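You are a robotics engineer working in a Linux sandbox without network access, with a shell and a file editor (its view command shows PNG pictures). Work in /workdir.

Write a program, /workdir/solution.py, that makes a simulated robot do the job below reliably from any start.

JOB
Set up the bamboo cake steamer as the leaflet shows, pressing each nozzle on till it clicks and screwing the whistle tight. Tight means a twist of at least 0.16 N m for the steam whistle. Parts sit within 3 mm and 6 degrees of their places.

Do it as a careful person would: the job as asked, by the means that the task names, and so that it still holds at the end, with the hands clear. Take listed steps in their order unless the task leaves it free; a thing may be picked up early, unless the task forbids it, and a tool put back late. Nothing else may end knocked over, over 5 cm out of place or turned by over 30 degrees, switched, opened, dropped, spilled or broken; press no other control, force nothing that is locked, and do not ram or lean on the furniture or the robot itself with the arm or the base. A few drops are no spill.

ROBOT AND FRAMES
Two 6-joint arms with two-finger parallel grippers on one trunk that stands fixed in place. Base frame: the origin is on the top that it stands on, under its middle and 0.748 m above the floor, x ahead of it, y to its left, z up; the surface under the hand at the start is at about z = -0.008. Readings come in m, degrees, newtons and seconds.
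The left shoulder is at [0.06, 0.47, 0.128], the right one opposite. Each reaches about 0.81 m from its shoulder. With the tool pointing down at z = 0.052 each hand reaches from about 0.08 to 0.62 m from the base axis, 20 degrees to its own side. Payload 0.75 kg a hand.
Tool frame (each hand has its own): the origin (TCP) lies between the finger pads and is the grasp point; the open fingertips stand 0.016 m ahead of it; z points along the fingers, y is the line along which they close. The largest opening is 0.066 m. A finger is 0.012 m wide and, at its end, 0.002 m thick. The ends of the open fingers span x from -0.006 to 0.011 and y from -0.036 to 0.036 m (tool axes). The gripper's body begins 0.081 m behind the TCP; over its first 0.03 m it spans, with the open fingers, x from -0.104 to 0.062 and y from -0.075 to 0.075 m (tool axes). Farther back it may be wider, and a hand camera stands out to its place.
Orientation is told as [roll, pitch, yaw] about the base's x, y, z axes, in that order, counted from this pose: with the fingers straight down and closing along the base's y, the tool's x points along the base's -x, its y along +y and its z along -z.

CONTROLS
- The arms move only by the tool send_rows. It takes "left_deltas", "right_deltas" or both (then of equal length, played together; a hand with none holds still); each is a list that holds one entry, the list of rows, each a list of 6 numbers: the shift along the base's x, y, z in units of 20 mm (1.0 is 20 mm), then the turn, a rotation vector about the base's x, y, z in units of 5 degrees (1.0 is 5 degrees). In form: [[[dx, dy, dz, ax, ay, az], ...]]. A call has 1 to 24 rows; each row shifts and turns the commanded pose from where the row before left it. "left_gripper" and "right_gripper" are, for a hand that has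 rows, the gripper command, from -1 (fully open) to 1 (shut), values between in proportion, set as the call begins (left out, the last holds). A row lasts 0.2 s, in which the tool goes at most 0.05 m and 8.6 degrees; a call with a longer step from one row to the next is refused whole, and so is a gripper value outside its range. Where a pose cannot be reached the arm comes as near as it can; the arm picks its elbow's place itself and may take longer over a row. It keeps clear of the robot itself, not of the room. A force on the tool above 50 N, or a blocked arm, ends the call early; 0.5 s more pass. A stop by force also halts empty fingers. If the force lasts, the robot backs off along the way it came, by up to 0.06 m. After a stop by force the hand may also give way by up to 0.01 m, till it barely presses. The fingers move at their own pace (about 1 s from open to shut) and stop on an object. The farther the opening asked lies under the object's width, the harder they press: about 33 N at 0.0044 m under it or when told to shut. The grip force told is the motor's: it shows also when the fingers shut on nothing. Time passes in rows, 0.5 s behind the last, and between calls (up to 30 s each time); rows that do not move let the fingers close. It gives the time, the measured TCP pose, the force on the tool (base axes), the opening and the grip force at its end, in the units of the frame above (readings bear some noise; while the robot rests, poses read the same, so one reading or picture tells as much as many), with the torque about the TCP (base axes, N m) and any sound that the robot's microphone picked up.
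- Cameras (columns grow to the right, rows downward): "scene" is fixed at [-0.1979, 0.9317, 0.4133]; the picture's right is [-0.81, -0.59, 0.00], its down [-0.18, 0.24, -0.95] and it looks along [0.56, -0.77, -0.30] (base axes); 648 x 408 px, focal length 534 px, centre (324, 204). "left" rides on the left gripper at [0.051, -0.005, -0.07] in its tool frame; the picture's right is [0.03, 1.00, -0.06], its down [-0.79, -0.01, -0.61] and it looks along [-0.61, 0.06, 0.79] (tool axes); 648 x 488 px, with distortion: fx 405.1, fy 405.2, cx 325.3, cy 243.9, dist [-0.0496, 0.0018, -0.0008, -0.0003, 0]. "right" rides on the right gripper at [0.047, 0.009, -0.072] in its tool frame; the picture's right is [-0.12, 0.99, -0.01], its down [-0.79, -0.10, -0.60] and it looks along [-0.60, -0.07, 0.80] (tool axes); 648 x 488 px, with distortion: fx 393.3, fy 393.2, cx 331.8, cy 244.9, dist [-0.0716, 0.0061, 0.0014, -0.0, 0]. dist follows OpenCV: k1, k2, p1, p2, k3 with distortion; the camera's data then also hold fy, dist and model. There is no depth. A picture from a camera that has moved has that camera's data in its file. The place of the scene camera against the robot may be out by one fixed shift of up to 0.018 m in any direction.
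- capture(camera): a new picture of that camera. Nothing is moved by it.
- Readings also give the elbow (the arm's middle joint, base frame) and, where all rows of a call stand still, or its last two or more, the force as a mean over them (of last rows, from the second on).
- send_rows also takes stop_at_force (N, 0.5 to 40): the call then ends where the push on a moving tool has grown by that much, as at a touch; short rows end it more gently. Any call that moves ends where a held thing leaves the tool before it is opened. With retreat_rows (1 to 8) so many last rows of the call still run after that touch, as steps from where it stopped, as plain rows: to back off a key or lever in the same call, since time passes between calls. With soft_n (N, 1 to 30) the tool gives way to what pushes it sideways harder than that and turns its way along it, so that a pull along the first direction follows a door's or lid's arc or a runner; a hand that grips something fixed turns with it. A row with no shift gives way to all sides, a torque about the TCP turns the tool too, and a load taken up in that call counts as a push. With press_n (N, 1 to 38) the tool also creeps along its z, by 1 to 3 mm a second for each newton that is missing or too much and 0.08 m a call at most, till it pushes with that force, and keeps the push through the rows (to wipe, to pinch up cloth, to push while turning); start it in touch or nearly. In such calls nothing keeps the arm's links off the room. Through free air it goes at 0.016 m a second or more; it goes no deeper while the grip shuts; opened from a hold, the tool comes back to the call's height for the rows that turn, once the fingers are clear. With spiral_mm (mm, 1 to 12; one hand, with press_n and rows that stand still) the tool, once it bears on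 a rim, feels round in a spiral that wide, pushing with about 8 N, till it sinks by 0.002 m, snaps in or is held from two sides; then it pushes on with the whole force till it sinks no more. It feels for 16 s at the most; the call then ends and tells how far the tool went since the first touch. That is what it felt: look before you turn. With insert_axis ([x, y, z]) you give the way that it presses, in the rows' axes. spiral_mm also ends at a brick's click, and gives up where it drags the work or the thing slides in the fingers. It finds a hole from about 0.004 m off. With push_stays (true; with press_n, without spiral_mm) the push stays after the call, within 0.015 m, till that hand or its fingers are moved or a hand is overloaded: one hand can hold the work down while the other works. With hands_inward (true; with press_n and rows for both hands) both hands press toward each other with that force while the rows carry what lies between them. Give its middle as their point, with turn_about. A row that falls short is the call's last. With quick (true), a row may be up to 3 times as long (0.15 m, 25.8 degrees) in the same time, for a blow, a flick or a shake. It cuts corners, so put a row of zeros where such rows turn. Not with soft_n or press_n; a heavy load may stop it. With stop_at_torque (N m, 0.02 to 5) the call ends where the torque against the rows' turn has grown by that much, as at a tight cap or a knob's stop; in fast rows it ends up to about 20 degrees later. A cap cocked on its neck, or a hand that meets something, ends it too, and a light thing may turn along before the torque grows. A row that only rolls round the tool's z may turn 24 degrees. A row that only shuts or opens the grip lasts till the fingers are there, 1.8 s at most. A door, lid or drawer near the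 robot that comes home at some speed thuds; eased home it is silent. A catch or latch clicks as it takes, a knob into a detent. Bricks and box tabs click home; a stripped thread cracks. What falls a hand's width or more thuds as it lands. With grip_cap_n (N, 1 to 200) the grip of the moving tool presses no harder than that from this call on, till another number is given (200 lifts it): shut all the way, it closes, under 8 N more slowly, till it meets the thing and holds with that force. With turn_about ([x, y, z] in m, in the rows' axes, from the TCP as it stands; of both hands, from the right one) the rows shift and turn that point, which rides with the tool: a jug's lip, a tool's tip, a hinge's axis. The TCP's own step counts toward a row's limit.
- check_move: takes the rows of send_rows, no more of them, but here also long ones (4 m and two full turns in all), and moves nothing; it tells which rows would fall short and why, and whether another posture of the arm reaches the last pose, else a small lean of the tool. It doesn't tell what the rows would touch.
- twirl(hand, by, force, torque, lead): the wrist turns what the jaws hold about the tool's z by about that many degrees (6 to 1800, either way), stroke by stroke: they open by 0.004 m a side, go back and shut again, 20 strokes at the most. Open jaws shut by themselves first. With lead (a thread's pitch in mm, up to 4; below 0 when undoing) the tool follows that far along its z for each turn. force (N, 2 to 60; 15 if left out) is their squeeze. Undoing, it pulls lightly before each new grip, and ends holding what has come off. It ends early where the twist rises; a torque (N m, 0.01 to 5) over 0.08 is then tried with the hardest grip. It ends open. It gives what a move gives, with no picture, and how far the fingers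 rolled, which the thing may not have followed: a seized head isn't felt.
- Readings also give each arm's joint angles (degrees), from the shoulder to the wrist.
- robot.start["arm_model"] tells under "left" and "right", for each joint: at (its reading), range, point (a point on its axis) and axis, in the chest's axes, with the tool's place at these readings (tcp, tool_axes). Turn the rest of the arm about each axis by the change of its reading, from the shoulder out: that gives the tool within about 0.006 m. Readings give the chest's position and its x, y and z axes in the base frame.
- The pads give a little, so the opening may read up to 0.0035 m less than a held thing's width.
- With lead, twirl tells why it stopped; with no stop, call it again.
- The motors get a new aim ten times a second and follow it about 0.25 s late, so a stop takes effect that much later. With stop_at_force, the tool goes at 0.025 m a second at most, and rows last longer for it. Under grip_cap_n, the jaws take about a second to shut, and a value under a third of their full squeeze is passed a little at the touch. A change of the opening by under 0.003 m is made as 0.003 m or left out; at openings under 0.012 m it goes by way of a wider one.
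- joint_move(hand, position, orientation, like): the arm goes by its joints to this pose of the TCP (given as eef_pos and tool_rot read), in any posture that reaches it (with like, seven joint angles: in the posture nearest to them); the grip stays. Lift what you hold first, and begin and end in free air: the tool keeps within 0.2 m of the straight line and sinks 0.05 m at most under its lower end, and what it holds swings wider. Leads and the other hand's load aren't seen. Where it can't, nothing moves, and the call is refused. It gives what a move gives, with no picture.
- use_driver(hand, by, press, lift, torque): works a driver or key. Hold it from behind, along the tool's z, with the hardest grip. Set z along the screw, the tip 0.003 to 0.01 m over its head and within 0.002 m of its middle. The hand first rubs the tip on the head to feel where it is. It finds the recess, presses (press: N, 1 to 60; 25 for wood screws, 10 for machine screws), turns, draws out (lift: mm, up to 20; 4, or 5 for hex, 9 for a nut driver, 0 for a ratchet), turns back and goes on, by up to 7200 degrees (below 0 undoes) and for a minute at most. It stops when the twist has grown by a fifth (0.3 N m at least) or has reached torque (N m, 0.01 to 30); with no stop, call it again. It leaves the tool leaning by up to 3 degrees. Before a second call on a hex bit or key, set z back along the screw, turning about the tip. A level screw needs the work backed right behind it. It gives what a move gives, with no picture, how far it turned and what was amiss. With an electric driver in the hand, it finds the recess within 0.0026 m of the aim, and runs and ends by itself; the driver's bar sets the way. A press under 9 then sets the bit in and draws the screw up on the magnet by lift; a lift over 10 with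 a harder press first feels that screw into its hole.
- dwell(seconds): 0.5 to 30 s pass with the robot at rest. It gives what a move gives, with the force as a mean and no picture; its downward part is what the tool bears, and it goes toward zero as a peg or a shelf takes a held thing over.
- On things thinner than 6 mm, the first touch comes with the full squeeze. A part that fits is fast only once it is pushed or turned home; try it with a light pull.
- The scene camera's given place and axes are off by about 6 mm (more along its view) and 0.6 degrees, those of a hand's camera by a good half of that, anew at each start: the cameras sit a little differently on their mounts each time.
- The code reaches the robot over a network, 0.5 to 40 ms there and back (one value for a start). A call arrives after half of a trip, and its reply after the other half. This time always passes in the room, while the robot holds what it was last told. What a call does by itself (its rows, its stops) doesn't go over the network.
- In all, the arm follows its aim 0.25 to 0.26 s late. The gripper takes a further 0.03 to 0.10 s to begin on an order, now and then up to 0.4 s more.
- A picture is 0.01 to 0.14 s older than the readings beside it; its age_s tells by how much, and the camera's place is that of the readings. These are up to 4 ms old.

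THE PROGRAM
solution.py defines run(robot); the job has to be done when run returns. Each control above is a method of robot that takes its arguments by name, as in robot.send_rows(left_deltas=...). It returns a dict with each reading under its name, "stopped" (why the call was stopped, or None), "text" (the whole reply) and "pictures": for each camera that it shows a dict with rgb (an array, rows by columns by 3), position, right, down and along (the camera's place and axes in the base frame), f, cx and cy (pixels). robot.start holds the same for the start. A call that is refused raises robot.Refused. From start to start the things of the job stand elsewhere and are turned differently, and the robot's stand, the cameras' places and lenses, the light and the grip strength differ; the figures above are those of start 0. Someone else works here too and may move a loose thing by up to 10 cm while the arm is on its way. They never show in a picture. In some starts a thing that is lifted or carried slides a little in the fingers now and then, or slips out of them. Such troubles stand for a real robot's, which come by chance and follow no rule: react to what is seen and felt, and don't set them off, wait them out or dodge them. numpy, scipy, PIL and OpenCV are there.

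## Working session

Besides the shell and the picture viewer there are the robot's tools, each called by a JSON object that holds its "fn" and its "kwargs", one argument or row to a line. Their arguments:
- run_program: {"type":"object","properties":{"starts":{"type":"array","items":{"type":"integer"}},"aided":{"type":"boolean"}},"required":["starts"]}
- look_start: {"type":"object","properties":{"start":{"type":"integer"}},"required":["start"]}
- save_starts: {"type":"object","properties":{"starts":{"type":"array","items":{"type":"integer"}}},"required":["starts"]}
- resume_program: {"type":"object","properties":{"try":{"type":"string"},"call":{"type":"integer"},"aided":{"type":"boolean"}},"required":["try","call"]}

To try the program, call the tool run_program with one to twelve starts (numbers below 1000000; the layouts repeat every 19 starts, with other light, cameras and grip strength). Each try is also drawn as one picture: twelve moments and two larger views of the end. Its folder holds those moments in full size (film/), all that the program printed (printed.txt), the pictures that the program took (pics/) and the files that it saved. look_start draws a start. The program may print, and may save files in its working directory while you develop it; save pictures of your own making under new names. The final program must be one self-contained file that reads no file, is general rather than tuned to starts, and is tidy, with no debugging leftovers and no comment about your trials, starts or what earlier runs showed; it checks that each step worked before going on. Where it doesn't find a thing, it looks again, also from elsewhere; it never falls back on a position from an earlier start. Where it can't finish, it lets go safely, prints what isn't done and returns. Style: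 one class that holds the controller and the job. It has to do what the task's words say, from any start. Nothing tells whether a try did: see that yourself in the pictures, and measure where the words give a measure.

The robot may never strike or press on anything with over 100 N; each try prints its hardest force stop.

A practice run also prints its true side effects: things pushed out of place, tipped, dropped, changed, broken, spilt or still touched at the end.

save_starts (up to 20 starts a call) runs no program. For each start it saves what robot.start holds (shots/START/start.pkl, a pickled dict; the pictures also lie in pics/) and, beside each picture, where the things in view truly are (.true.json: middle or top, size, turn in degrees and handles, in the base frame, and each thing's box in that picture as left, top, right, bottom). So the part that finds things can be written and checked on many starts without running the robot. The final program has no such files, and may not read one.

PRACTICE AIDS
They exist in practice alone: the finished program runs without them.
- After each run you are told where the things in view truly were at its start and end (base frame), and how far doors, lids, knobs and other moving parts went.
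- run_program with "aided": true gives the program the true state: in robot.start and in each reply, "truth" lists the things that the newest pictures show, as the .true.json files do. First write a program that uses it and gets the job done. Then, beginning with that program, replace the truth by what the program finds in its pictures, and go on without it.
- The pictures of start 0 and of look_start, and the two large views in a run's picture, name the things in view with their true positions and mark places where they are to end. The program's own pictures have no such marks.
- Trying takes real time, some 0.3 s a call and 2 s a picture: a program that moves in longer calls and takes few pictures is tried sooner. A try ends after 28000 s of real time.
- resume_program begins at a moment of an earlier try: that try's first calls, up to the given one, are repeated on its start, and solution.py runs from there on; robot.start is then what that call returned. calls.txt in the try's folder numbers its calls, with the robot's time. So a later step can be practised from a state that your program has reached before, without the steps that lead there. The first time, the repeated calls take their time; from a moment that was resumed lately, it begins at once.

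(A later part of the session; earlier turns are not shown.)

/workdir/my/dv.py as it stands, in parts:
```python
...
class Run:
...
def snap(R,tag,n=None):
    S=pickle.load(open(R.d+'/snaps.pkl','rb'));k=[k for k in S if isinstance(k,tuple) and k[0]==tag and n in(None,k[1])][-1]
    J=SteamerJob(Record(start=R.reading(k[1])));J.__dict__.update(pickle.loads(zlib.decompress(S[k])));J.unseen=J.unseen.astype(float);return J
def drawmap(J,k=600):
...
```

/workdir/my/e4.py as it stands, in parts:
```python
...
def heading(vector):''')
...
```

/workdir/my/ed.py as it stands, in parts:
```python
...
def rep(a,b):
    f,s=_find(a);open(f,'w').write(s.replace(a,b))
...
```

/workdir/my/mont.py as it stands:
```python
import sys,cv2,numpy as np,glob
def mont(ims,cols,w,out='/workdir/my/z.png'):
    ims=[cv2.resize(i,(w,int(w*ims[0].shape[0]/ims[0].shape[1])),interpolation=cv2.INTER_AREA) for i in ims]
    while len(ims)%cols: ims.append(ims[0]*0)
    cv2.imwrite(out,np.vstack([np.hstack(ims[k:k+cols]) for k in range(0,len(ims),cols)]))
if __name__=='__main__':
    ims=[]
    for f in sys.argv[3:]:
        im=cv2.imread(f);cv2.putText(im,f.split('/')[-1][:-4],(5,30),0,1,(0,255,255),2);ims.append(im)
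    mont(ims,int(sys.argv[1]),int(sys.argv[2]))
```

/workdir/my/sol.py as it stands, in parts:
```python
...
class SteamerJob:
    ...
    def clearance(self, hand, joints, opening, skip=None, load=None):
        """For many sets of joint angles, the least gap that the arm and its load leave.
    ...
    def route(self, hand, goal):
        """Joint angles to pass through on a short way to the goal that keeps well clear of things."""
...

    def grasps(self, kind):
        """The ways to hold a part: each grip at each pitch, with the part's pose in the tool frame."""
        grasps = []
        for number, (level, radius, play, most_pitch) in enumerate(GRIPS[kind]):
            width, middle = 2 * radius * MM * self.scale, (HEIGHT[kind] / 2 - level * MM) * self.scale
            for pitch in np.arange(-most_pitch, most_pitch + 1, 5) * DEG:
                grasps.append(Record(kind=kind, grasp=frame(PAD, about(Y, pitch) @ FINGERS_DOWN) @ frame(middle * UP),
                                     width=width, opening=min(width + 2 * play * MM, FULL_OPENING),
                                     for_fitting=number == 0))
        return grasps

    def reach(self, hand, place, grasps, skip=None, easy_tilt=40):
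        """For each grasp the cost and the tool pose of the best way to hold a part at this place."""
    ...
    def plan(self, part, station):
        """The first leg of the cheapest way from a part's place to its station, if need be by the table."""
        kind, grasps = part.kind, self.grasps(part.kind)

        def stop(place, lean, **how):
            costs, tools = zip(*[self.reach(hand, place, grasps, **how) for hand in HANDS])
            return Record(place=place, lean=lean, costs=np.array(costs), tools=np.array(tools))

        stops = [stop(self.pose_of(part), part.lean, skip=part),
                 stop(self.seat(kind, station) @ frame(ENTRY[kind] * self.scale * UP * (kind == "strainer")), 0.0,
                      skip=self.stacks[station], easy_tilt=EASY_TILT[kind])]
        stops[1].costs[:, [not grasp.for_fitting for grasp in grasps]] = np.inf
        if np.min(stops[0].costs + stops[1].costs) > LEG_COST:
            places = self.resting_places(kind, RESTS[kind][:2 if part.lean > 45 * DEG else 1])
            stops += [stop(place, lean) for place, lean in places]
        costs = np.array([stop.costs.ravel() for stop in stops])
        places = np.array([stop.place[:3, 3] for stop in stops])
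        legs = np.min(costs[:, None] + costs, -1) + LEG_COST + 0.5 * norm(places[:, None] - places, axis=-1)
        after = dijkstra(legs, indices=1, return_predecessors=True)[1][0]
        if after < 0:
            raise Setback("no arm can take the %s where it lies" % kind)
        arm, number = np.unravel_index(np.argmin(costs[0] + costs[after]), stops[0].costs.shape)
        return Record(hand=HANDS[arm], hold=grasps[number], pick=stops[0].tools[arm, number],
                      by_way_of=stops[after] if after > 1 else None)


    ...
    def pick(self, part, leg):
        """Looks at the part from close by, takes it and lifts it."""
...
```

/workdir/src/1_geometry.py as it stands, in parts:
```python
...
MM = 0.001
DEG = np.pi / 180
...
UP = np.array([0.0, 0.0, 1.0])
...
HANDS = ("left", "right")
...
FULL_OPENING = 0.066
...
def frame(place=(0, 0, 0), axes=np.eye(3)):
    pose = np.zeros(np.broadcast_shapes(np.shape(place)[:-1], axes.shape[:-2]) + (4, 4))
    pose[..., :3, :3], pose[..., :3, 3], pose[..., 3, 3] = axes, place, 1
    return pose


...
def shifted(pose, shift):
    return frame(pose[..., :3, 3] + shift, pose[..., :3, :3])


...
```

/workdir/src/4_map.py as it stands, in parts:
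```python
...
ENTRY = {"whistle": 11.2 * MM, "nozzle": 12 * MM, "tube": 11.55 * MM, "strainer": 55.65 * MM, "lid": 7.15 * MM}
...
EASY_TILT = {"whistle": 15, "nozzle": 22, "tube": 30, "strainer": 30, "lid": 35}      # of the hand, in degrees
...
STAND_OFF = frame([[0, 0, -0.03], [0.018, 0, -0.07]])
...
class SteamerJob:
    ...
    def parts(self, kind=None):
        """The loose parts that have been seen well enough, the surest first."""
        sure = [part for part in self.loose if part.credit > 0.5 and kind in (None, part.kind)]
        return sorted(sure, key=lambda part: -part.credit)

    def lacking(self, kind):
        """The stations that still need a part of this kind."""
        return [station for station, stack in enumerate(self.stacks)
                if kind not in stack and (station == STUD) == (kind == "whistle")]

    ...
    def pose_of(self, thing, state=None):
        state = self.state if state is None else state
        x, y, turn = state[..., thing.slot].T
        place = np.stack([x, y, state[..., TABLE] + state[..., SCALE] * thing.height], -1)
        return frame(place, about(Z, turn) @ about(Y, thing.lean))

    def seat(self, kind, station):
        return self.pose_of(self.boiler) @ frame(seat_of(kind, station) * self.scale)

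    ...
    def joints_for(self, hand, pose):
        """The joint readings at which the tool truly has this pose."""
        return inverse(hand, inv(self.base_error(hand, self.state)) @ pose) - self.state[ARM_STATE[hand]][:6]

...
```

```bash
cd /workdir && cat src/7_job.py
```

```text
    def vantage(self, target, distance, hands=HANDS):
        """A hand and a pose from which its camera looks steeply down on the target, ahead of the fingers."""
        axes = pointing(np.arange(0, 360, 30)[:, None] * DEG, np.arange(-30, 50, 15) * DEG).reshape(-1, 3, 3)
        ray = about(Y, -24 * DEG) @ UP
        choices = []
        for hand in hands:
            poses = frame(target, axes) @ frame(-self.mount[hand][:3, 3] - distance * ray)
            joints = self.joints_for(hand, poses)
            fine = (joint_room(joints) > 2 * DEG) & (self.clearance(hand, joints, FULL_OPENING) > 0.02)
            sight = target - (axes @ ray)[:, None] * np.linspace(0.05, distance, 12)[:, None]
            costs = ((axes @ ray)[:, 2] + np.any(self.free_space(sight) < 0, 1) + self.random.uniform(0, 0.15, len(axes))
                     + 0.2 * norm((joints - self.joints(hand)) * JOINT_WEIGHT, axis=1))
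            choices += [(cost, hand, pose) for cost, pose in zip(costs[fine], poses[fine])]
        return min(choices, key=lambda choice: choice[0])[1:] if choices else (None, None)

    # ------------------------------------------------------------------ searching

    def look(self, hand, rests=USUAL_RESTS, further=lambda view: []):
        """Takes a picture and notes all that it shows; further may find more parts in it."""
        view = self.take_picture(hand)
        self.prepare(view)
        drift = np.arange(ARM_STATE[hand].start, ARM_STATE[hand].start + 6)
        self.spread[drift, drift] += (0.04 * DEG) ** 2
        view.load_seen = self.held[hand] and self.note_load(view, self.held[hand])
        view.boiler_seen = self.note_boiler(view)
        rests = {kind: rests[kind] for kind in rests if self.lacking(kind)}
        view.parts = self.note_surroundings(view, rests, further(view))
        self.note_table(view)
        return view

    def look_for(self, hand, part):
        """Looks at a part from where the hand is; returns it as it is now, unless it has moved or turned much."""
        pose = self.pose_of(part)
        self.loosen(part, 4 * MM)
        for seen in self.look(hand, further=lambda view: self.spot_again(view, part)).parts:
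            change = self.pose_of(seen) - pose
            if seen.kind == part.kind and norm(change[:3, 3]) < 0.02 and norm(change[:3, 2]) < 20 * DEG:
                return seen
        self.forget(part)
        self.miss(pose[:3, 3])
        raise Setback("the %s isn't where it was" % part.kind)

    def look_at(self, target, distance, **how):
        """Looks at a place with whichever hand sees it best; gives nothing if neither can."""
        hand, pose = self.vantage(target, distance)
        if hand is None:
            return None
        self.park(HANDS[hand == "left"])
        self.travel(hand, pose, opening=None if self.held[hand] else FULL_OPENING)
        return self.look(hand, **how)

    def find_boiler_again(self):
        """Looks for the boiler round the place where it stood."""
        old = self.pose_of(self.boiler)
        views = [view for view in (self.look_at(end, 0.28) for end in carry(old, np.eye(3)[:1] * [[0.08], [-0.08]])) if view]
        steps = np.arange(-0.132, 0.133, 4 * MM)
        shifts = np.array(list(product(steps, steps, [0])))
        guesses = []
        for view in views:
            view.field = edge_field(view, 3.5)
        for turned in old @ frame(axes=about(Z, np.arange(-36, 37, 2) * DEG)):
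            scores = np.zeros(len(shifts))
            for view in views:
                poses = self.to_view(view, shifted(turned, shifts))
                points, tangents = boiler_edges(self.stacks, inv(self.to_view(view, turned))[:3, 3])
                scores += np.prod(edge_agreement(view, carry(poses, points[::3]), tangents[::3] @ poses[0, :3, :3].T), 0)
            guesses.append((scores.max(), shifted(turned, shifts[scores.argmax()])))
        self.boiler = self.new_thing("boiler", max(guesses, key=lambda guess: guess[0])[1], 0.0, BOILER[2])
        if not sum(self.note_boiler(view) for view in views):
            self.boiler = self.new_thing("boiler", old, 0.0, BOILER[2])
            raise Setback("the boiler can't be made out")

    def search(self, kind):
        """Looks over the likeliest places for missing parts; longer, and in all ways, if it has none of this kind."""
        def further(view):
            fits = self.spot_on_boiler(view, kind) if kind in missing and self.dropped else []
            if count >= 6:
                fits += self.spot_stray(self.table_only(view), kind, self.floor(view, 0), stands_out=True)
            return fits

        places = np.insert(CELLS, 2, self.table + 0.01, -1)
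        on_boiler = np.all(abs(carry(inv(self.pose_of(self.boiler)), places)) < BOILER * self.scale, -1)
        possible = (self.from_edge(places) > 0) & (self.free_space(places) > 5 * MM) | on_boiler & self.dropped
        places[on_boiler] += BOILER[2] * UP
        for count in range(20):
            missing = {other: RESTS[other] for other in ORDER if len(self.parts(other)) < len(self.lacking(other))}
            chances = cv2.GaussianBlur(self.unseen * possible, (0, 0), 0.04 / CELL) * possible
            if not missing or self.parts(kind) and (count >= 6 or chances.max() < 0.5):
                return
            target = places.reshape(-1, 3)[chances.argmax()]
            view = self.look_at(target, self.random.uniform(0.24, 0.34), rests={**USUAL_RESTS, **missing},
                                further=further)
            self.unseen[norm(places - target, axis=-1) < 0.08] *= 0.4
            for station in self.lacking(kind) if view and kind == "strainer" and self.dropped else []:
                if self.height_in_place(view, kind, station) is not None:
                    self.stacks[station].append(kind)
                    raise Setback("a strainer has fallen into its place")
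        if not self.parts(kind):
            raise Setback("no %s is to be seen" % kind)

    # ------------------------------------------------------------------ handling

    def note_load(self, view, load):
        """Measures how the part sits in the fingers; tells whether it was seen there."""
        tool = self.tool(view.hand, view.joints)

        def grasp(slip):
            return nudged(frame(PAD), slip) @ frame(-PAD) @ load.grasp

        slips = np.array(list(product(np.arange(-12, 12.1, 1.5) * MM, [0], np.arange(-9, 21.1, 1.5) * MM,
                                      [0], np.arange(-24, 25, 4) * DEG, [0])))
        poses = self.to_view(view, tool @ grasp(slips))
        field, view.field = view.field, edge_field(view, 3.5)
        scores = likeness(view, load.kind, poses[:, :3, 3], poses[:, :3, 2])
        best = np.argmax(scores - 2 * norm(slips[:, :3], axis=1) - 0.2 * abs(slips[:, 4]))
        freedom = freedoms(self.to_view(view, tool), [2 * MM, 0.7 * MM, 2 * MM], [0.7, 3, 0.7])
        kept, slid = (fit_part(view, load.kind, pose, freedom)
                      for pose in (self.to_view(view, tool @ load.grasp), poses[best]))
        fit = slid if slid.merit > kept.merit + 0.1 else kept
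        view.field, view.load_merit = field, (kept.merit, slid.merit)
        hide(view, carry(fit.pose, 1.08 * skin_of(load.kind)))
        if fit.merit < 0.35:
            return False
        equations = condensed(fit, 0.03, 2 * DEG)
        twist, slope = slopes(lambda slip: twist_between(fit.pose, self.to_view(view, tool @ grasp(slip))), np.zeros(6))
        doubt = np.array([MM, 0.5 * MM, MM, 0.5 * DEG, 2 * DEG, 0.5 * DEG])
        if norm(np.cross(twist[:3], unit(fit.pose[:3, 3]))) > 1.5 * MM or norm(twist[3:]) > 6 * DEG:
            doubt[::2] *= 6
        rows = np.vstack([equations[:, :6] @ slope, np.diag(1 / doubt)])
        load.grasp = grasp(np.linalg.lstsq(rows, np.r_[equations @ np.r_[-twist, 1], np.zeros(6)], rcond=None)[0])
        return True

    def park(self, hand):
        pose = self.survey_pose(hand, *PARKED)
        if norm(self.tool(hand)[:3, 3] - pose[:3, 3]) > 0.05:
            self.travel(hand, pose)

    def pick(self, part, leg):
        """Looks at the part from close by, takes it and lifts it."""
        hand, hold, planned = leg.hand, leg.hold, self.pose_of(part)
        self.park(HANDS[hand == "left"])
        self.travel(hand, leg.pick @ STAND_OFF[1], opening=max(hold.opening, 0.05))
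        part = self.look_for(hand, part)
        pose = brought_to(planned, self.pose_of(part)) @ inv(planned) @ leg.pick
        if self.clearance(hand, self.joints_for(hand, pose[None]), hold.opening, part)[0] < -2 * MM:
            raise Setback("something stands too close to the %s" % part.kind)
        self.glide(hand, pose @ STAND_OFF[0], opening=hold.opening)
        self.glide(hand, pose @ frame(-7 * MM * UP))
        self.settle(hand, pose, 1.8 * MM)
        self.set_grip(hand, 0)
        if not -4.5 * MM < self.opening(hand) - hold.width < 2 * MM:
            self.withdraw(hand, hold.opening)
            self.look_for(hand, part)
            raise Setback("the fingers missed the %s" % part.kind)
        self.forget(part)
        hold.grasp = shifted(hold.grasp, (inv(self.tool(hand)) @ pose @ hold.grasp - hold.grasp)[:3, 3] * [1, 0, 1])
        self.held[hand] = hold
        self.glide(hand, shifted(self.tool(hand), LIFT * UP))

    def bring(self, hand, place, **how):
        """Carries the held part to over a place and looks at both."""
        costs, tools = self.reach(hand, place, [self.held[hand]], **how)
        if not np.isfinite(costs[0]):
            raise Setback("the %s can't be put there as it is held" % self.held[hand].kind)
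        self.travel(hand, shifted(tools[0], LIFT * UP))
        self.glide(hand, shifted(tools[0], 22 * MM * UP), rest=1)
        return self.look(hand)

    def holding_pose(self, hand, place):
        """The tool pose that has the held part at this place."""
        return brought_to(self.tool(hand) @ self.held[hand].grasp, place) @ inv(self.held[hand].grasp)

    def lower(self, hand, pose, beyond=7 * MM):
        """Lowers the hand till it touches, or to so far beyond a pose; returns its height over that pose."""
        start = goal = height = self.off(hand, pose)[2]
        touch = TOUCH + np.clip(self.push(hand), 0, 1.5)
        while goal > -beyond:
            stride = np.clip(3 * (start - height - 5 * MM), 6 * MM, 15 * MM)
            goal = max(min(goal - 2 * MM, max(height - stride, 0)), -beyond)
            self.glide(hand, shifted(pose, goal * UP))
            height = self.off(hand, pose)[2]
            if self.push(hand) > touch:
                self.bear(hand, 4)
                break
        return height

    def put_down(self, hand, place, lean):
        """Sets the held part on the table and returns it as a loose part."""
        hold = self.held[hand]
        self.bring(hand, place)
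        if self.free_space(place[None, :3, 3])[0] < 0.03:
            raise Setback("something has come to where the %s was to be set down" % hold.kind)
        pose = self.holding_pose(hand, place)
        self.glide(hand, shifted(pose, 7 * MM * UP))
        self.lower(hand, pose)
        self.withdraw(hand, hold.opening)
        self.loose.append(self.new_thing(hold.kind, place, lean, resting_height(hold.kind, lean)))
        return self.look_for(hand, self.loose[-1])

    def free_hand(self, hand):
        """Sets whatever the hand holds on a free place of the table, upright if it can."""
        hold, here = self.held[hand], self.tool(hand)[:3, 3]
        choices = [(self.reach(hand, place, [hold])[0][0] + 5 * lean + 3 * norm(place[:3, 3] - here), place, lean)
                   for place, lean in self.resting_places(hold.kind, RESTS[hold.kind])]
        self.put_down(hand, *min(choices, key=lambda choice: choice[0])[1:])

    # ------------------------------------------------------------------ fitting

    def press(self, hand):
        """Pushes straight down, harder and harder till the part clicks, and then on, so that it lies flat."""
        start, since_click = self.tool(hand), 0
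        for force in [*range(15, HARDEST_PUSH, 7), *[HARDEST_PUSH] * 4]:
            since_click += self.clicked()
            if since_click > 3 or since_click > 1 and self.push(hand) > 24:
                break
            self.bear(hand, 33 if since_click else force, self.off(hand, start) * [-0.5, -0.5, 0])
        self.relax(hand)

    def clicked(self):
        return any(word in sound for sound in self.sounds for word in ("snap", "click"))

    def fit(self, hand, station):
        """Puts the held part in its place at a station."""
        hold, kind = self.held[hand], self.held[hand].kind
        for _ in range(3):
            entry = ENTRY[kind] * self.scale
            view = self.bring(hand, shifted(self.seat(kind, station), entry * UP), skip=self.stacks[station],
                              easy_tilt=EASY_TILT[kind])
            self.sounds = []
            if not view.load_seen:
                raise Setback("the %s can't be made out in the fingers" % kind)
            if not view.boiler_seen:
                self.find_boiler_again()
            elif self.insert(hand, self.seat(kind, station)):
                break
            else:
                self.glide(hand, shifted(self.tool(hand), (entry + 5 * MM) * UP))
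        else:
            raise Setback("the %s doesn't go home" % kind)
        if kind == "nozzle":
            self.press(hand)
        self.stacks[station].append(kind)
        self.withdraw(hand, hold.width + 5 * MM if kind == "strainer" else hold.opening)
        view = self.look(hand)
        if not (kind == "nozzle" and self.clicked()):
            self.inspect(station, view)

    def insert(self, hand, seat):
        """Lowers the held part toward its seat; tells whether it found its way in."""
        kind = self.held[hand].kind
        end = STOP_SHORT.get(kind, 0) * self.scale
        depth, pose = ENTRY[kind] * self.scale - end, self.holding_pose(hand, shifted(seat, end * UP))
        self.glide(hand, shifted(pose, (depth + 9 * MM) * UP))
        self.settle(hand, shifted(pose, (depth + 3 * MM) * UP), MM)
        self.loosen(self.boiler, 0.7 * MM)
        for size in (0, 1, 1.4, 1.8):
            if size:
                self.feel_round(hand, size)
            if self.lower(hand, pose, 0 if kind == "strainer" else 7 * MM) < min(depth / 2, 8 * MM):
                return True
        return False

    def stroke(self, hand, pose, opening):
        """Tool poses, 5 degrees apart, as far as the hand can turn clockwise round the stud through this pose."""
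        axis = self.seat("whistle", STUD)
        arc = axis @ frame(axes=about(Z, np.arange(120, -121, -5) * DEG)) @ inv(axis) @ pose
        joints, middle = self.joints_for(hand, arc), len(arc) // 2
        room, gap = joint_room(joints), self.clearance(hand, joints, opening, self.stacks[STUD])
        barred = np.flatnonzero((room < min(room[middle] / 2, 12 * DEG)) | (gap < 5 * MM))
        return arc[barred[barred < middle].max(initial=-1) + 1:barred[barred > middle].min(initial=len(arc))]

    def turn_whistle(self, hand, arc, hold):
        """Grips the whistle, turns it along an arc and lets go; returns the twist, if that stopped it."""
        self.settle(hand, arc[0], 1.2 * MM)
        if abs(self.off(hand, arc[0])[2]) > 4 * MM:
            raise Setback("the hand doesn't come to rest at the whistle")
        self.set_grip(hand, 0)
        if abs(self.opening(hand) + MM - hold.width) > 3 * MM:
            raise Setback("the fingers missed the whistle")
        step, twists, stopped = 0, [0], False
        while step < len(arc) - 1 and not stopped:
            step = min(step + (1 if max(twists[-2:]) > 0.1 else 6), len(arc) - 1)
            height = max(self.off(hand, arc[step])[2] - 0.4 * MM * (self.push(hand) < 3), -4 * MM)
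            self.glide(hand, shifted(arc[step], height * UP))
            twists.append(-self.read_pose(hand)[:3, 2] @ self.reading[hand + "_torque"])
            stopped = twists[-1] > 1.5 * TIGHT or np.sum(np.array(twists) > TIGHT) >= 4
        self.set_grip(hand, hold.width + 9 * MM)
        if not stopped:
            self.move(hand, self.joints_for(hand, arc[:0:-1][1::3]))
        return max(twists) if stopped else None

    def tighten(self):
        """Screws down the whistle that sits on the stud, stroke by stroke, till it is tight."""
        grasps = [grasp for grasp in self.grasps("whistle") if grasp.for_fitting]
        place, stack = self.seat("whistle", STUD), self.stacks[STUD]
        choices = [(cost, hand, tool) for hand in HANDS
                   for cost, tool in zip(*self.reach(hand, shifted(place, 2 * MM * UP), grasps, stack, 12))]
        cost, hand, pose = min(choices, key=lambda choice: choice[0])
        if not np.isfinite(cost):
            raise Setback("no hand gets at the whistle")
        self.park(HANDS[hand == "left"])
        self.travel(hand, pose @ STAND_OFF[1], opening=0.05)
        if not self.look(hand).boiler_seen:
            self.find_boiler_again()
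            raise Setback("the boiler isn't where it was")
        pose = self.seat("whistle", STUD) @ inv(place) @ pose
        arc = self.stroke(hand, pose, grasps[0].opening)
        if len(arc) < 8:
            raise Setback("there is no room to turn the whistle")
        self.glide(hand, pose @ frame(-0.055 * UP), pose @ frame(-7 * MM * UP), opening=grasps[0].opening)
        if self.setbacks:       # it may be cocked on its thread
            self.turn_whistle(hand, arc[7::-1], grasps[0])
        for turned in range(0, 2500, 5 * len(arc) - 5):
            twist = self.turn_whistle(hand, arc, grasps[0])
            if twist:
                break
        self.withdraw(hand, grasps[0].opening)
        self.loosen(self.boiler, MM)
        height = self.inspect(STUD, self.look(hand))
        if not twist or turned < 500 and height > 2.2 * MM:
            raise Setback("the whistle doesn't screw down")
        print("the whistle is tightened to %.2f N m" % twist)
        self.tight = True

    def height_in_place(self, view, kind, station):
        """How far over its seat the picture shows a part, if it shows it sitting right."""
        highest = 8 * MM if kind == "whistle" else 3.5 * MM
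        kind = kind.replace("strainer", "knob")
        seat = self.to_view(view, self.seat(kind, station))
        fit = fit_part(view, kind, seat, freedoms(seat, [2 * MM] * 3, [3, 3, 0]))
        error = twist_between(self.seat(kind, station), self.from_view(view, fit.pose))
        view.check = (fit.merit, fit.quality, error)
        straight_on = norm(error[:2]) < 2.8 * MM and norm(error[3:5]) < 5 * DEG
        return error[2] if fit.merit > 0.4 and straight_on and -3.5 * MM < error[2] < highest else None

    def inspect(self, station, view):
        """Makes sure that a station's last part sits right, if need be from other sides; returns how high."""
        kind = self.stacks[station][-1]
        top = self.seat(kind, station)[:3, 3] + HEIGHT[kind] / 2 * UP
        for distance in (0.15, 0.18, 0.21, None):
            height = self.height_in_place(view, kind, station)
            if height is not None:
                return height
            view = distance and self.look_at(top, distance) or view
        self.stacks[station].pop()
        askew = self.note_parts(view, self.spot_on_boiler(view, kind))
        if not askew and self.height_in_place(view, self.stacks[station][-1], station) is None:
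            self.stacks[station].append(kind)
            print("the %s covers its seat, but can't be made out well" % kind)
            return np.inf
        self.dropped = True
        self.miss(top)
        raise Setback("the %s doesn't sit right" % kind)

    def supply(self, kind):
        """Fetches a part of this kind and fits it: one that lies on the boiler first, else the outermost."""
        self.search(kind)
        stations = sorted(self.lacking(kind), key=lambda station: self.seat(kind, station)[1, 3])
        parts = sorted(self.parts(kind)[:len(stations)], key=lambda part: self.pose_of(part)[1, 3])
        end = 0 if self.pose_of(parts[0])[1, 3] < 0 else -1
        part, station = parts[end], stations[end]
        for stray in self.parts(kind):
            if stray.height > BOILER[2]:
                part, place = stray, self.pose_of(stray)
                station = min(stations, key=lambda station: norm((self.seat(kind, station) - place)[:2, 3]))
        for _ in range(6):
            leg = self.plan(part, station)
            self.pick(part, leg)
            if not leg.by_way_of:
                return self.fit(leg.hand, station)
            part = self.put_down(leg.hand, leg.by_way_of.place, leg.by_way_of.lean)
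        raise Setback("the %s can't be brought to its place" % kind)

    def advance(self):
        """Does the leaflet's next step; tells when a last look at each station has shown all done."""
        kind = next((kind for kind in ORDER if self.lacking(kind)), None)
        if kind != "whistle" and not self.tight:
            return self.tighten()
        if kind:
            return self.supply(kind)
        for station in range(STUD):
            view = self.look_at(self.seat("lid", station)[:3, 3], 0.18)
            if view:
                self.inspect(station, view)
        return True

    def recover(self):
        """After a setback: empties the hands and gets them into free air."""
        for hand in HANDS:
            if not self.held[hand] and self.clearance(hand, self.joints(hand)[None], self.opening(hand))[0] < 0.01:
                self.withdraw(hand, self.opening(hand) + 8 * MM)
        for hand in HANDS:
            if self.held[hand]:
                self.free_hand(hand)

    def persist(self, step, *arguments):
        """Does a step, trying again after setbacks."""
        for self.setbacks in range(MOST_TRIES):
            try:
                if self.setbacks:
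                    self.recover()
                return step(*arguments)
            except Setback as setback:
                if self.setbacks == MOST_TRIES - 1:
                    raise
                print("trying again:", setback)

    def assemble(self):
        try:
            self.persist(self.survey)
            if not any(self.persist(self.advance) for _ in range(30)):
                raise Setback("parts keep coming off")
            print("the steamer is set up")
        except Setback as setback:
            undone = ["fitting %d x %s" % (len(self.lacking(kind)), kind) for kind in ORDER if self.lacking(kind)]
            print("giving up, as %s. Not done: %s" % (setback, ", ".join(undone + ["tightening"] * (not self.tight))))
        self.persist(self.stand_back)

    def stand_back(self):
        self.recover()
        for hand in HANDS:
            self.park(hand)


def run(robot):
    SteamerJob(robot).assemble()
```

```bash
cd /workdir && cat my/mk.py my/m9.py my/hooks.py my/ev.py my/dv.py my/ed.py; ls runs | tail -20
```

```text
"""mk.py main_file [run_dir call] -> solution.py with dev wrapper"""
import sys,glob,pickle,base64
s=''.join(open(f).read() for f in sorted(glob.glob('/workdir/src/[0-9]*.py')));open('/workdir/my/sol.py','w').write(s)
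if sys.argv[1]!='final':
    s+=open('/workdir/my/devhead.py').read()+open('/workdir/my/hooks.py').read()+open(sys.argv[1]).read()
    if len(sys.argv)>2:
        S=pickle.load(open(sys.argv[2]+'/snaps.pkl','rb'));n=int(sys.argv[3]);k=[k for k in S if isinstance(k,tuple) and k[1]==n] or [n]
        s+='\nRESUME=(%d,%r)\n'%(n,base64.b64encode(S[k[0]]))
compile(s,'s','exec');open('/workdir/solution.py','w').write(s)
def main(J):
    if RESUME: J.survey=int
    J.assemble()
def hook(name,after):
    f=getattr(SteamerJob,name)
    def w(J,*a,**k):
        pre=after(J,*a,**k);next(pre);r=f(J,*a,**k)
        try: pre.send(r)
        except StopIteration: pass
        return r
    setattr(SteamerJob,name,w)
_U=np.repeat([MM,DEG],3)
def _plan(J,part,st):
    t=_tm.time();r=yield
    note('PLAN',part.kind,(J.state[part.slot]*[1000,1000,1/DEG]).astype(int),round(part.lean/DEG),'st',st,r.hand[0],'tilt %.0f'%(np.arccos(-r.pick[2,2].clip(-1,1))/DEG),*(('via',(r.by_way_of.place[:2,3]*1000).astype(int),round(r.by_way_of.lean/DEG)) if r.by_way_of else ()))
def _note_load(J,v,load):
    g=load.grasp;r=yield;note(' load m%.2f %.2f'%v.load_merit,twist_between(g,load.grasp)/_U,'w %.1f/%.1f'%(v.opening*1000,load.width*1000),'tilt %.0f'%(np.arccos(-J.tool(v.hand)[2,2].clip(-1,1))/DEG))
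def _look(J,h,*a,**k):
    b=J.state[J.boiler.slot];v=yield;note('  look',h[0],(J.state[J.boiler.slot]-b)*[1000,1000,1/DEG] if v.boiler_seen else '-',' '.join(p.kind[:3] for p in v.parts),[len(J.parts(k))-len(J.lacking(k)) for k in ORDER])
def _command(J,c,**k):
    yield;r=J.reading
    if r['stopped'] or r.get('heard'): note(' EVENT',r['stopped'],r.get('heard'))
def _lower(J,h,*a,**k):
    r=yield;note(' lower %.1f F'%(r*1000),J.reading[h+'_contact_force'])
def _feel_round(J,h,size):
    yield;note(' feel',size)
def _turn_whistle(J,h,arc,hold):
    r=yield;note(' stroke',5*len(arc)-5,r)
def _height_in_place(J,v,k,st):
    r=yield;note(' check',k,'ok' if r is not None else 'NOTE','m%.2f q%.2f'%v.check[:2],v.check[2]/_U)
def _supply(J,k):
    _R.snap('supply');yield
def _fit(J,h,st):
    _R.snap('fit');yield
    if J.stacks[st][-1]=='nozzle': J.height_in_place(J.last_view[h],'nozzle',st)
for _n in'plan note_load look command lower height_in_place feel_round turn_whistle supply fit'.split(): hook(_n,globals()['_'+_n])
_si=Setback.__init__
def _init(s,*a): note('SETBACK',*a);_si(s,*a)
Setback.__init__=_init
def txt(J):
    t=[l for l in J.reading['text'].split('\n') if not l.startswith(('left_','right_','chest','time_s','truth'))];note('TEXT',' | '.join(t)[:700])
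"""short digest of dev.txt"""
import sys,glob,re
for d in sorted(glob.glob('/workdir/runs/'+sys.argv[1]+('' if 'start' in sys.argv[1] else '*')),key=lambda d:int(d.split('start')[-1])):
    L=open(d+'/dev.txt').read().split('\n');c=lambda w:sum(w in l for l in L)
    print('==',d.split('/')[-1],'plans',c('PLAN'),'looks',c(' look '),'snaps',c('snap'),'feels',c(' feel '),'strokes',c(' stroke '),[l.split()[-2] for l in L if ' stroke ' in l][-1:])
    for l in L:
        x=[float(a) for a in re.findall(r'-?\d+\.\d*',l)]
        if 'SETBACK' in l or 'NOTE' in l or ('EVENT' in l and 'None snap' not in l) or (' check' in l and (x[0]<.47 or max(map(abs,x[2:4]))>1.7 or abs(x[4])>(5 if 'whistle' in l else 2))) or (' load' in l and (max(x[:2])<.45 or max(map(abs,x[2:5]))>2.5 or abs(x[6])>5)): print(re.sub(' +',' ',l)[:170])
import sys,pickle,glob,zlib,os;sys.path.insert(0,'/workdir/my')
from sol import *
from mont import mont
np.set_printoptions(suppress=True,linewidth=220,precision=1)
class Run:
    def __init__(s,name):
        s.d=sorted(glob.glob('/workdir/runs/'+name+('' if 'start' in name else '*')))[0];s.log=pickle.load(open(s.d+'/log.pkl','rb'))
        s.n0=len(open(s.d+'/calls.txt').readlines())-len(s.log)+1
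        fs=sorted(glob.glob(s.d+'/pics/*.png'),key=lambda f:int(f.split('/')[-1].split('_')[0]));cs=[i+s.n0 for i,l in enumerate(s.log) if l[0]=='capture']
        s.files=dict(zip(cs[::-1],fs[::-1]));s.snaps=None
    def __getitem__(s,n): return s.log[n-s.n0]
    def reading(s,n):
        while 'left_eef_pos' not in s[n][2]: n-=1
        return s[n][2]
    def job(s,n):
        """the job as it stood just before capture n; its robot gives that picture"""
        s.snaps=s.snaps or pickle.load(open(s.d+'/snaps.pkl','rb'));h=s[n][1]['camera']
        J=SteamerJob(Record(start=s.reading(n),capture=lambda camera:dict(pictures={h:dict(s[n][2]['pictures'][h],rgb=cv2.imread(s.files[n])[:,:,::-1])})))
        d=pickle.loads(zlib.decompress(s.snaps[n-1]));J.__dict__.update(d);J.unseen=J.unseen.astype(float);return J,h
def label(im,t): im=im.copy();cv2.putText(im,str(t),(5,30),0,1,(0,255,255),2);return im
def dots(im,v,P,col=(255,255,0),r=1):
    for u in project(v,P):
        if abs(u).max()<2000: cv2.circle(im,tuple(np.round(u).astype(int)),r,col,-1)
if __name__=='__main__':
    R=Run(sys.argv[2])
    if sys.argv[1]=='p': mont([label(cv2.imread(R.files[int(n)]),n) for n in sys.argv[5:]],int(sys.argv[3]),int(sys.argv[4]))
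    if sys.argv[1]=='o':
        ims=[]
        for n in map(int,sys.argv[5:]):
            J,h=R.job(n);v=J.look(h);im=label(cv2.imread(R.files[n]),n);P=J.to_view(v,J.pose_of(J.boiler));dots(im,v,carry(P,boiler_edges(J.stacks,inv(P)[:3,3])[0]),(255,0,255))
            for k,P in [(p.kind,J.pose_of(p)) for p in J.parts()]+([(J.held[h].kind,J.tool(h)@J.held[h].grasp)] if J.held[h] else []):
                P=J.to_view(v,P);dots(im,v,carry(P,round_edges(k,inv(P)[:3,3])[0]))
            ims.append(im)
        mont(ims,int(sys.argv[3]),int(sys.argv[4]))
    if sys.argv[1]=='t':
        J=SteamerJob(Record(start=None))
        for i in range(max(int(sys.argv[3]),R.n0+1),min(int(sys.argv[4])+1,R.n0+len(R.log))):
            n,k,r,d=R[i]
            if n=='capture': print(i,'capture');continue
            h=k.get('hand') or ('left' if 'left_deltas' in k else 'right');J.reading=r;J.state=d['state'];T=J.tool(h)
            aim=R[i+1][3]['aim'][h] if i+1<R.n0+len(R.log) else None
            print(i,'/'.join([x for x in d['stack'] if x not in('move','send','glide')][-2:]),h[0],carry(T,PAD)[0]*1000,'y%.0f'%(heading(T[:3,1])/DEG-90),'F',np.array(r[h+'_contact_force']).round().astype(int),'T',r[h+'_torque'][2],'w%.1f'%(J.opening(h)*1000),int(r[h+'_finger_force']),('lead %s'%((aim-J.joints(h))/DEG).round(1) if aim is not None and 'l' in sys.argv[5:] else ''),{a:b for a,b in r.items() if not a.startswith(('left','right','chest','time_s','text','pictures','truth')) and b} or '')
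def snap(R,tag,n=None):
    S=pickle.load(open(R.d+'/snaps.pkl','rb'));k=[k for k in S if isinstance(k,tuple) and k[0]==tag and n in(None,k[1])][-1]
    J=SteamerJob(Record(start=R.reading(k[1])));J.__dict__.update(pickle.loads(zlib.decompress(S[k])));J.unseen=J.unseen.astype(float);return J
def drawmap(J,k=600):
    im=np.zeros((int(1.0*k),int(1.5*k),3),np.uint8);px=lambda p:(int((.75-p[1])*k),int((.85-p[0])*k))
    P=np.insert(CELLS,2,J.table+.005,-1);f=J.free_space(P)
    for c,b,g in zip(CELLS.reshape(-1,2),J.bare.ravel(),f.ravel()):
        if b or g<0: cv2.circle(im,px(c),2,(160,160,160) if g<0 else (40,60,110),-1)
    for p in J.loose:
        Q=J.pose_of(p);cv2.putText(im,'%s%.1f'%(p.kind[0],p.credit),px(Q[:3,3]),0,.5,(0,255,255),1);cv2.line(im,px(Q[:3,3]),px(Q[:3,3]+.04*Q[:3,2]),(0,255,0),2)
    cv2.circle(im,px(J.seat('stud',STUD)[:3,3]),4,(0,0,255),-1)
    return im
import glob
def _find(a):
    fs=[f for f in sorted(glob.glob('/workdir/src/*.py')) if a in open(f).read()]
    assert len(fs)==1 and open(fs[0]).read().count(a)==1,('match',a[:70],fs)
    return fs[0],open(fs[0]).read()
def rep(a,b):
    f,s=_find(a);open(f,'w').write(s.replace(a,b))
def fn(name,new,method=False):
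    """replace a whole function or method"""
    ind='    ' if method else '';a='\n'+ind+'def '+name+'(';f,s=_find(a);i=s.index(a)+1;L=s[i:].split('\n');k=1
    while k<len(L) and (L[k].strip()=='' or L[k].startswith(ind+'    ')): k+=1
    if new.strip():
        while L[k-1].strip()=='': k-=1
        s=s[:i]+new.strip('\n')+'\n'+'\n'.join(L[k:])
    else: s=s[:i]+'\n'.join(L[k:])
    open(f,'w').write(s)
def me(name,new): fn(name,new,True)
011_start100
012_start4
012_start8
013_start4
013_start8
014_start8
015_start4
015_start8
016_start4
017_start8
018_start8
019_start4
019_start8
020_start8
021_start0
021_start1
021_start2
021_start3
021_start4
021_start8
```

```bash
cd /workdir && cat my/devhead.py; python my/mk.py my/m9.py && cat > my/t2.py <<'E'
from dv import *
import time
R=Run('021_start2');S=pickle.load(open(R.d+'/snaps.pkl','rb'));ks=[k for k in S if isinstance(k,tuple)];print(ks)
J=snap(R,'supply',ks[0][1])
for p in J.parts():
    for st in J.lacking(p.kind)[:1]:
        t=time.time()
        try:
            l=J.plan(p,st);t1=time.time()
            j=J.joints_for(l.hand,l.pick@STAND_OFF[1]);r=J.route(l.hand,j)
            print(p.kind,J.state[p.slot]*[1000,1000,1/DEG],l.hand,'tilt',np.arccos(-l.pick[2,2])/DEG,'side',np.arcsin(l.pick[2,1])/DEG,'gap',J.clearance(l.hand,J.joints_for(l.hand,l.pick[None]),l.hold.opening,p)*1000,l.by_way_of and (l.by_way_of.place[:3,3]*1000,l.by_way_of.lean/DEG),len(r),'%.1f %.1f'%(t1-t,time.time()-t1))
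        except Setback as e: print(p.kind,e)
E
python my/t2.py
```

```text
# ---- dev wrapper
import pickle as _pk, time as _tm, traceback as _tb, base64 as _b64, zlib as _zl, sys as _sys
np.set_printoptions(suppress=True,linewidth=200,precision=1)
class Logged:
    def __init__(s,robot):
        s.r=robot;s.start=robot.start;s.Refused=robot.Refused;s.log=[('start',{},s.strip(robot.start),None)];s.job=None;s.n0=0;s.snaps={}
    def strip(s,r):
        r=dict(r);r['pictures']={c:{k:v for k,v in p.items() if k!='rgb'} for c,p in r.get('pictures',{}).items()};return r
    def __getattr__(s,n):
        def call(**k):
            if n=='capture': s.snap()
            r=getattr(s.r,n)(**k);f=_sys._getframe(1);st=[]
            while f and f.f_code.co_name!='run': st.append(f.f_code.co_name);f=f.f_back
            s.log.append((n,k,s.strip(r),dict(aim=dict(s.job.aim),stack=[x for x in st[::-1] if x not in('command','w','main')],state=s.job.state[:32].copy())));return r
        return call
    def n(s): return s.n0+len(s.log)-1
    def snap(s,tag=None):
        d={k:v for k,v in s.job.__dict__.items() if k not in('robot','reading','last_view')}
        d['unseen']=d['unseen'].astype(np.float16)
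        d['last_view']={h:Record(**{k:getattr(v,k) for k in('usable','focal','centre','lens','opening','hand','joints')}) for h,v in s.job.last_view.items()}
        s.snaps[s.n() if tag is None else (tag,s.n())]=_zl.compress(_pk.dumps(d),1)
_LOG=open('dev.txt','w');_R=None
def note(*a): print('[%d]'%_R.n(),*a,file=_LOG,flush=True)
def run(robot):
    global _R
    R=_R=Logged(robot);J=R.job=SteamerJob(R);t=_tm.process_time()
    if RESUME:
        R.n0=RESUME[0];J.__dict__.update(_pk.loads(_zl.decompress(_b64.b64decode(RESUME[1]))));J.unseen=J.unseen.astype(float)
    try: main(J)
    except Exception: print(_tb.format_exc()[-420:])
    R.snap('end');print('calls',R.n(),'cpu %.0f'%(_tm.process_time()-t))
    _pk.dump(R.log,open('log.pkl','wb'));_pk.dump(R.snaps,open('snaps.pkl','wb'))
RESUME=None
[('supply', 58), ('end', 58)]
nozzle [232.5 228.4  -0.4] left tilt 4.999999999999992 side 0.0 gap [33.6] None 1 2.0 0.0
tube [570.2 347.9  -1.8] left tilt 14.99999999999997 side 0.0 gap [16.3] None 1 0.7 0.0
strainer [240.1 334.6   0.2] left tilt 4.999999999999992 side 0.0 gap [55.5] None 1 1.7 0.0
strainer [378.2 536.8  -0. ] left tilt 4.999999999999992 side 0.0 gap [55.5] None 1 1.7 0.0
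strainer [373.1 229.7   0.4] left tilt 4.999999999999992 side 0.0 gap [23.2] None 1 1.6 0.0
whistle [ 460.    99.7 -266.7] left tilt 16.129883951800448 side -14.91591467972972 gap [0.1] (array([135. , -10. ,   8.4]), 96.0) 2 8.5 0.0
lid [246.3  12.3  -0.2] left tilt 0.0 side 0.0 gap [34.2] None 1 2.3 0.0
tube [131.2 206.3  -0.1] left tilt 0.0 side 0.0 gap [63.3] None 1 0.9 0.0
nozzle [ 279.4 -132.1    0.5] right tilt 4.999999999999992 side 0.0 gap [24.3] (array([225. , -70. ,   8.2]), 0.0) 1 6.8 0.0
tube [490.9 -74.5  -0.7] right tilt 9.999999999999975 side 0.0 gap [30.2] (array([135. , -10. ,  31.1]), 0.0) 1 3.0 0.0
tube [ 472.6 -242.8    1.8] right tilt 0.0 side 0.0 gap [39.4] (array([135. , -10. ,  31.1]), 0.0) 1 3.3 0.0
lid [ 148.4 -111.8    0.1] left tilt 9.999999999999975 side 0.0 gap [37.6] None 1 2.3 0.0
strainer [ 391.8 -383.9   -0.3] right tilt 0.0 side 0.0 gap [17.9] (array([225. , -70. ,  18.3]), 0.0) 1 6.7 0.0
nozzle [ 543.3 -368.3    0.7] right tilt 0.0 side 0.0 gap [37.5] (array([225. , -70. ,   8.2]), 0.0) 1 6.8 0.0
lid [ 474.  -319.4    0.4] right tilt 0.0 side 0.0 gap [24.1] (array([135. , -10. ,  10.6]), 0.0) 1 6.7 0.0
lid [ 540.1 -462.9    0.1] right tilt 4.999999999999992 side 0.0 gap [38.] (array([135. , -10. ,  10.6]), 0.0) 1 6.8 0.0
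nozzle [ 274.4 -357.3   -0.5] right tilt 0.0 side 0.0 gap [17.9] (array([225. , -70. ,   8.2]), 0.0) 1 6.9 0.0
```

```bash
cd /workdir && cat > my/t3.py <<'E'
from dv import *
R=Run('021_start2');J=snap(R,'supply')
im=drawmap(J)
ims=[im]+[cv2.imread(R.files[n]) for n in sorted(R.files)[6:9]]
mont(ims,2,700)
p=J.parts('whistle')[0]
B=J.pose_of(J.boiler);print(B[:3,3],heading(B[:3,0])/DEG,J.scale,(inv(B)@J.pose_of(p))[:3]*[1,1,1,1000],(inv(J.room.leaflet)@J.pose_of(p))[:3,3]*1000,J.room)
g=J.grasps('whistle')
for h in HANDS:
    c,t=J.reach(h,J.pose_of(p),g,skip=p)
    for gg,cc,tt in zip(g,c,t):
        if np.isfinite(cc): print(h,gg.for_fitting,round(cc,1),'tilt',np.arccos(-tt[2,2])/DEG,'side',np.arcsin(tt[2,1])/DEG,J.clearance(h,J.joints_for(h,tt[None]),gg.opening,p)*1000)
E
python my/t3.py
```

```text
[0.4 0.  0.1] -81.43014848686461 1.038422725840274 [[  0.1  -0.1  -1.  -66. ]
 [ -0.   -1.    0.1  97.9]
 [ -1.    0.   -0.1 -62.1]] [-57.3  53.8  12.3] namespace(axes=array([[ 1. , -0.1,  0. ],
       [ 0.1,  1. ,  0. ],
       [ 0. ,  0. ,  1. ]]), low=array([-0.1, -0.7]), high=array([0.7, 0.6]), leaflet=array([[ 1. , -0.1,  0. ,  0.5],
       [ 0.1,  1. ,  0. ,  0.1],
       [ 0. ,  0. ,  1. , -0. ],
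       [ 0. ,  0. ,  0. ,  1. ]]), leaflet_width=np.float64(0.44))
left True 12.2 tilt 16.129883951800448 side -14.91591467972972 [0.1]
```

View /workdir/my/z.png

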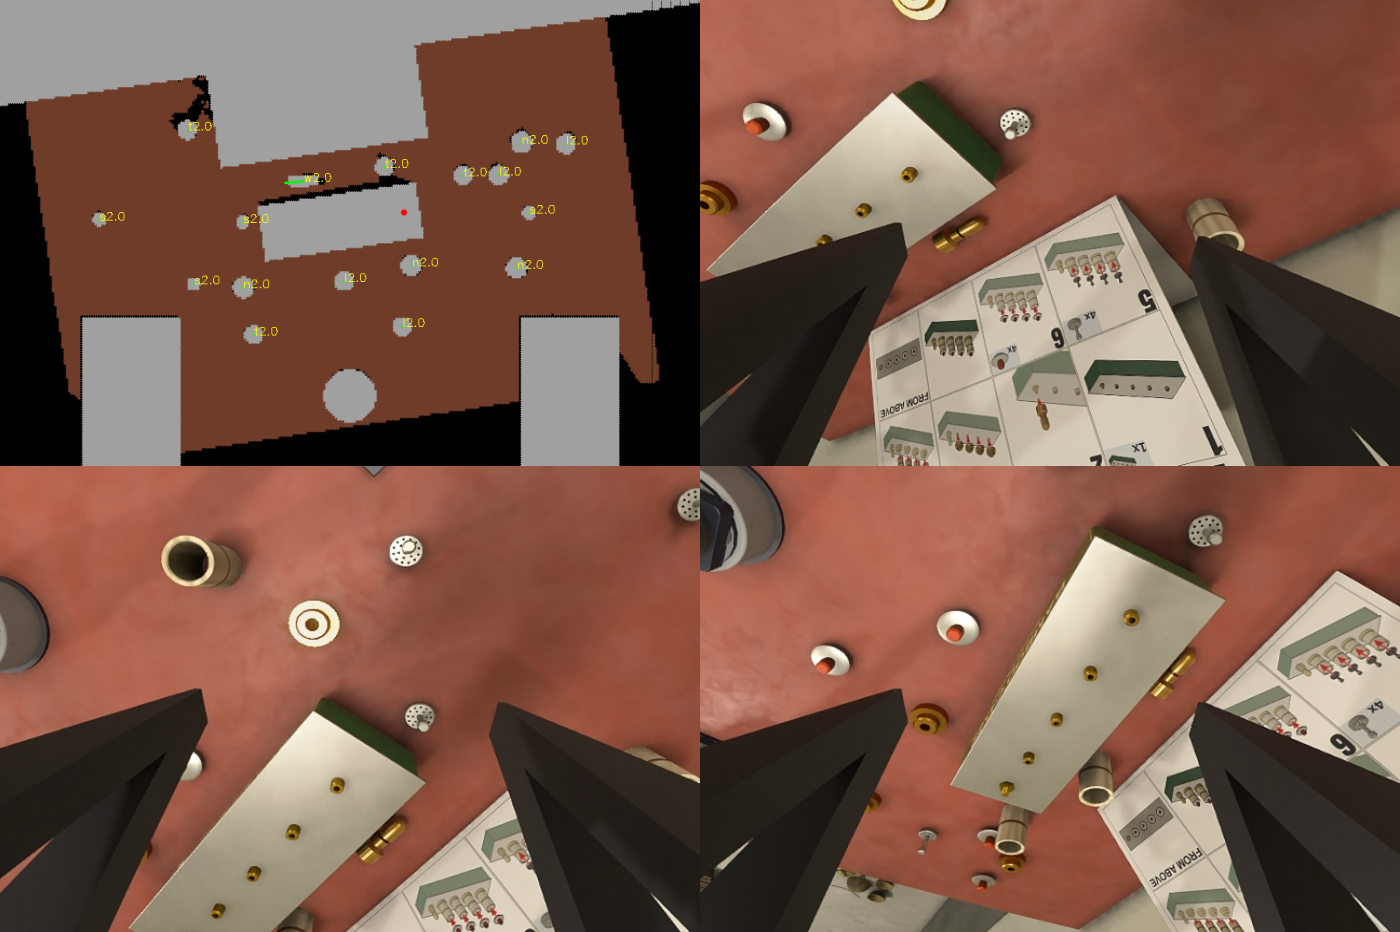

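```bash
cd /workdir && cat > my/e5.py <<'E'
from ed import *
rep('''    def grasps(self, kind):
        """The ways to hold a part: each grip at each pitch, with the part's pose in the tool frame."""
''','''    def grasps(self, kind, most_play=np.inf):
        """The ways to hold a part: each grip at each pitch, with the part's pose in the tool frame."""
''')
rep('''            for pitch in np.arange(-most_pitch, most_pitch + 1, 5) * DEG:
''','''            opening = min(width + 2 * min(play * MM, most_play), FULL_OPENING)
            for pitch in np.arange(-most_pitch, most_pitch + 1, 5) * DEG:
''')
rep('''                                     width=width, opening=min(width + 2 * play * MM, FULL_OPENING),
                                     for_fitting=number == 0))''','''                                     width=width, opening=opening, for_fitting=number == 0))''')
rep('''        kind, grasps = part.kind, self.grasps(part.kind)

        def stop(''','''        def stop(''')
rep('''        stops = [stop(self.pose_of(part), part.lean, skip=part),
                 stop(self.seat(kind, station) @ frame(ENTRY[kind] * self.scale * UP * (kind == "strainer")), 0.0,
                      skip=self.stacks[station], easy_tilt=EASY_TILT[kind])]
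''','''        kind = part.kind
        for most_play in (np.inf, 3.5 * MM):        # in a tight corner the fingers open less
            grasps = self.grasps(kind, most_play)
            stops = [stop(self.pose_of(part), part.lean, skip=part)]
            if stops[0].costs.min() < 5:
                break
        goal = shifted(self.seat(kind, station), ENTRY[kind] * self.scale * UP * (kind == "strainer"))
        stops.append(stop(goal, 0.0, skip=self.stacks[station], easy_tilt=EASY_TILT[kind]))
''')
E
cd my && python e5.py && cd .. && python my/mk.py my/m9.py && python my/t2.py | grep whistle; sed -i "s/g=J.grasps('whistle')/g=J.grasps('whistle',.0035)/" my/t3.py; python my/t3.py | tail -30
```

```text
whistle [ 460.    99.7 -266.7] left tilt 14.855464239017515 side -9.94466055312471 gap [4.9] (array([225. , -70. ,   8.4]), 96.0) 2 8.9 0.0
[0.4 0.  0.1] -81.43014848686461 1.038422725840274 [[  0.1  -0.1  -1.  -66. ]
 [ -0.   -1.    0.1  97.9]
 [ -1.    0.   -0.1 -62.1]] [-57.3  53.8  12.3] namespace(axes=array([[ 1. , -0.1,  0. ],
       [ 0.1,  1. ,  0. ],
       [ 0. ,  0. ,  1. ]]), low=array([-0.1, -0.7]), high=array([0.7, 0.6]), leaflet=array([[ 1. , -0.1,  0. ,  0.5],
       [ 0.1,  1. ,  0. ,  0.1],
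       [ 0. ,  0. ,  1. , -0. ],
       [ 0. ,  0. ,  0. ,  1. ]]), leaflet_width=np.float64(0.44))
left True 12.2 tilt 16.129883951800448 side -14.91591467972972 [0.1]
left True 10.6 tilt 14.855464239017515 side -9.94466055312471 [0.3]
left True 10.2 tilt 18.84742068285886 side -9.94466055312471 [0.6]
left True 10.0 tilt 23.221676967894 side -9.94466055312471 [0.8]
left True 10.8 tilt 27.798128396167563 side 9.9446605531247 [0.7]
left True 10.8 tilt 23.221676967894 side 9.9446605531247 [0.7]
left True 10.5 tilt 18.84742068285886 side 9.9446605531247 [0.4]
left True 11.7 tilt 14.855464239017515 side 9.9446605531247 [0.1]
left False 8.4 tilt 10.677828991949488 side -9.94466055312471 [6.]
left False 7.0 tilt 10.003822027471651 side -9.94466055312471 [6.6]
left False 6.9 tilt 11.646177426520302 side -9.94466055312471 [6.1]
left False 6.4 tilt 14.855464239017515 side -9.94466055312471 [4.9]
left False 6.9 tilt 18.84742068285886 side -9.94466055312471 [3.4]
left False 8.9 tilt 23.221676967894 side -9.94466055312471 [1.7]
left False 11.1 tilt 23.221676967894 side 9.9446605531247 [0.4]
left False 8.0 tilt 18.84742068285886 side 9.9446605531247 [2.3]
left False 6.4 tilt 14.855464239017515 side 9.9446605531247 [3.9]
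left False 7.4 tilt 11.646177426520302 side 9.9446605531247 [5.3]
left False 8.3 tilt 10.003822027471651 side 9.9446605531247 [6.3]
```

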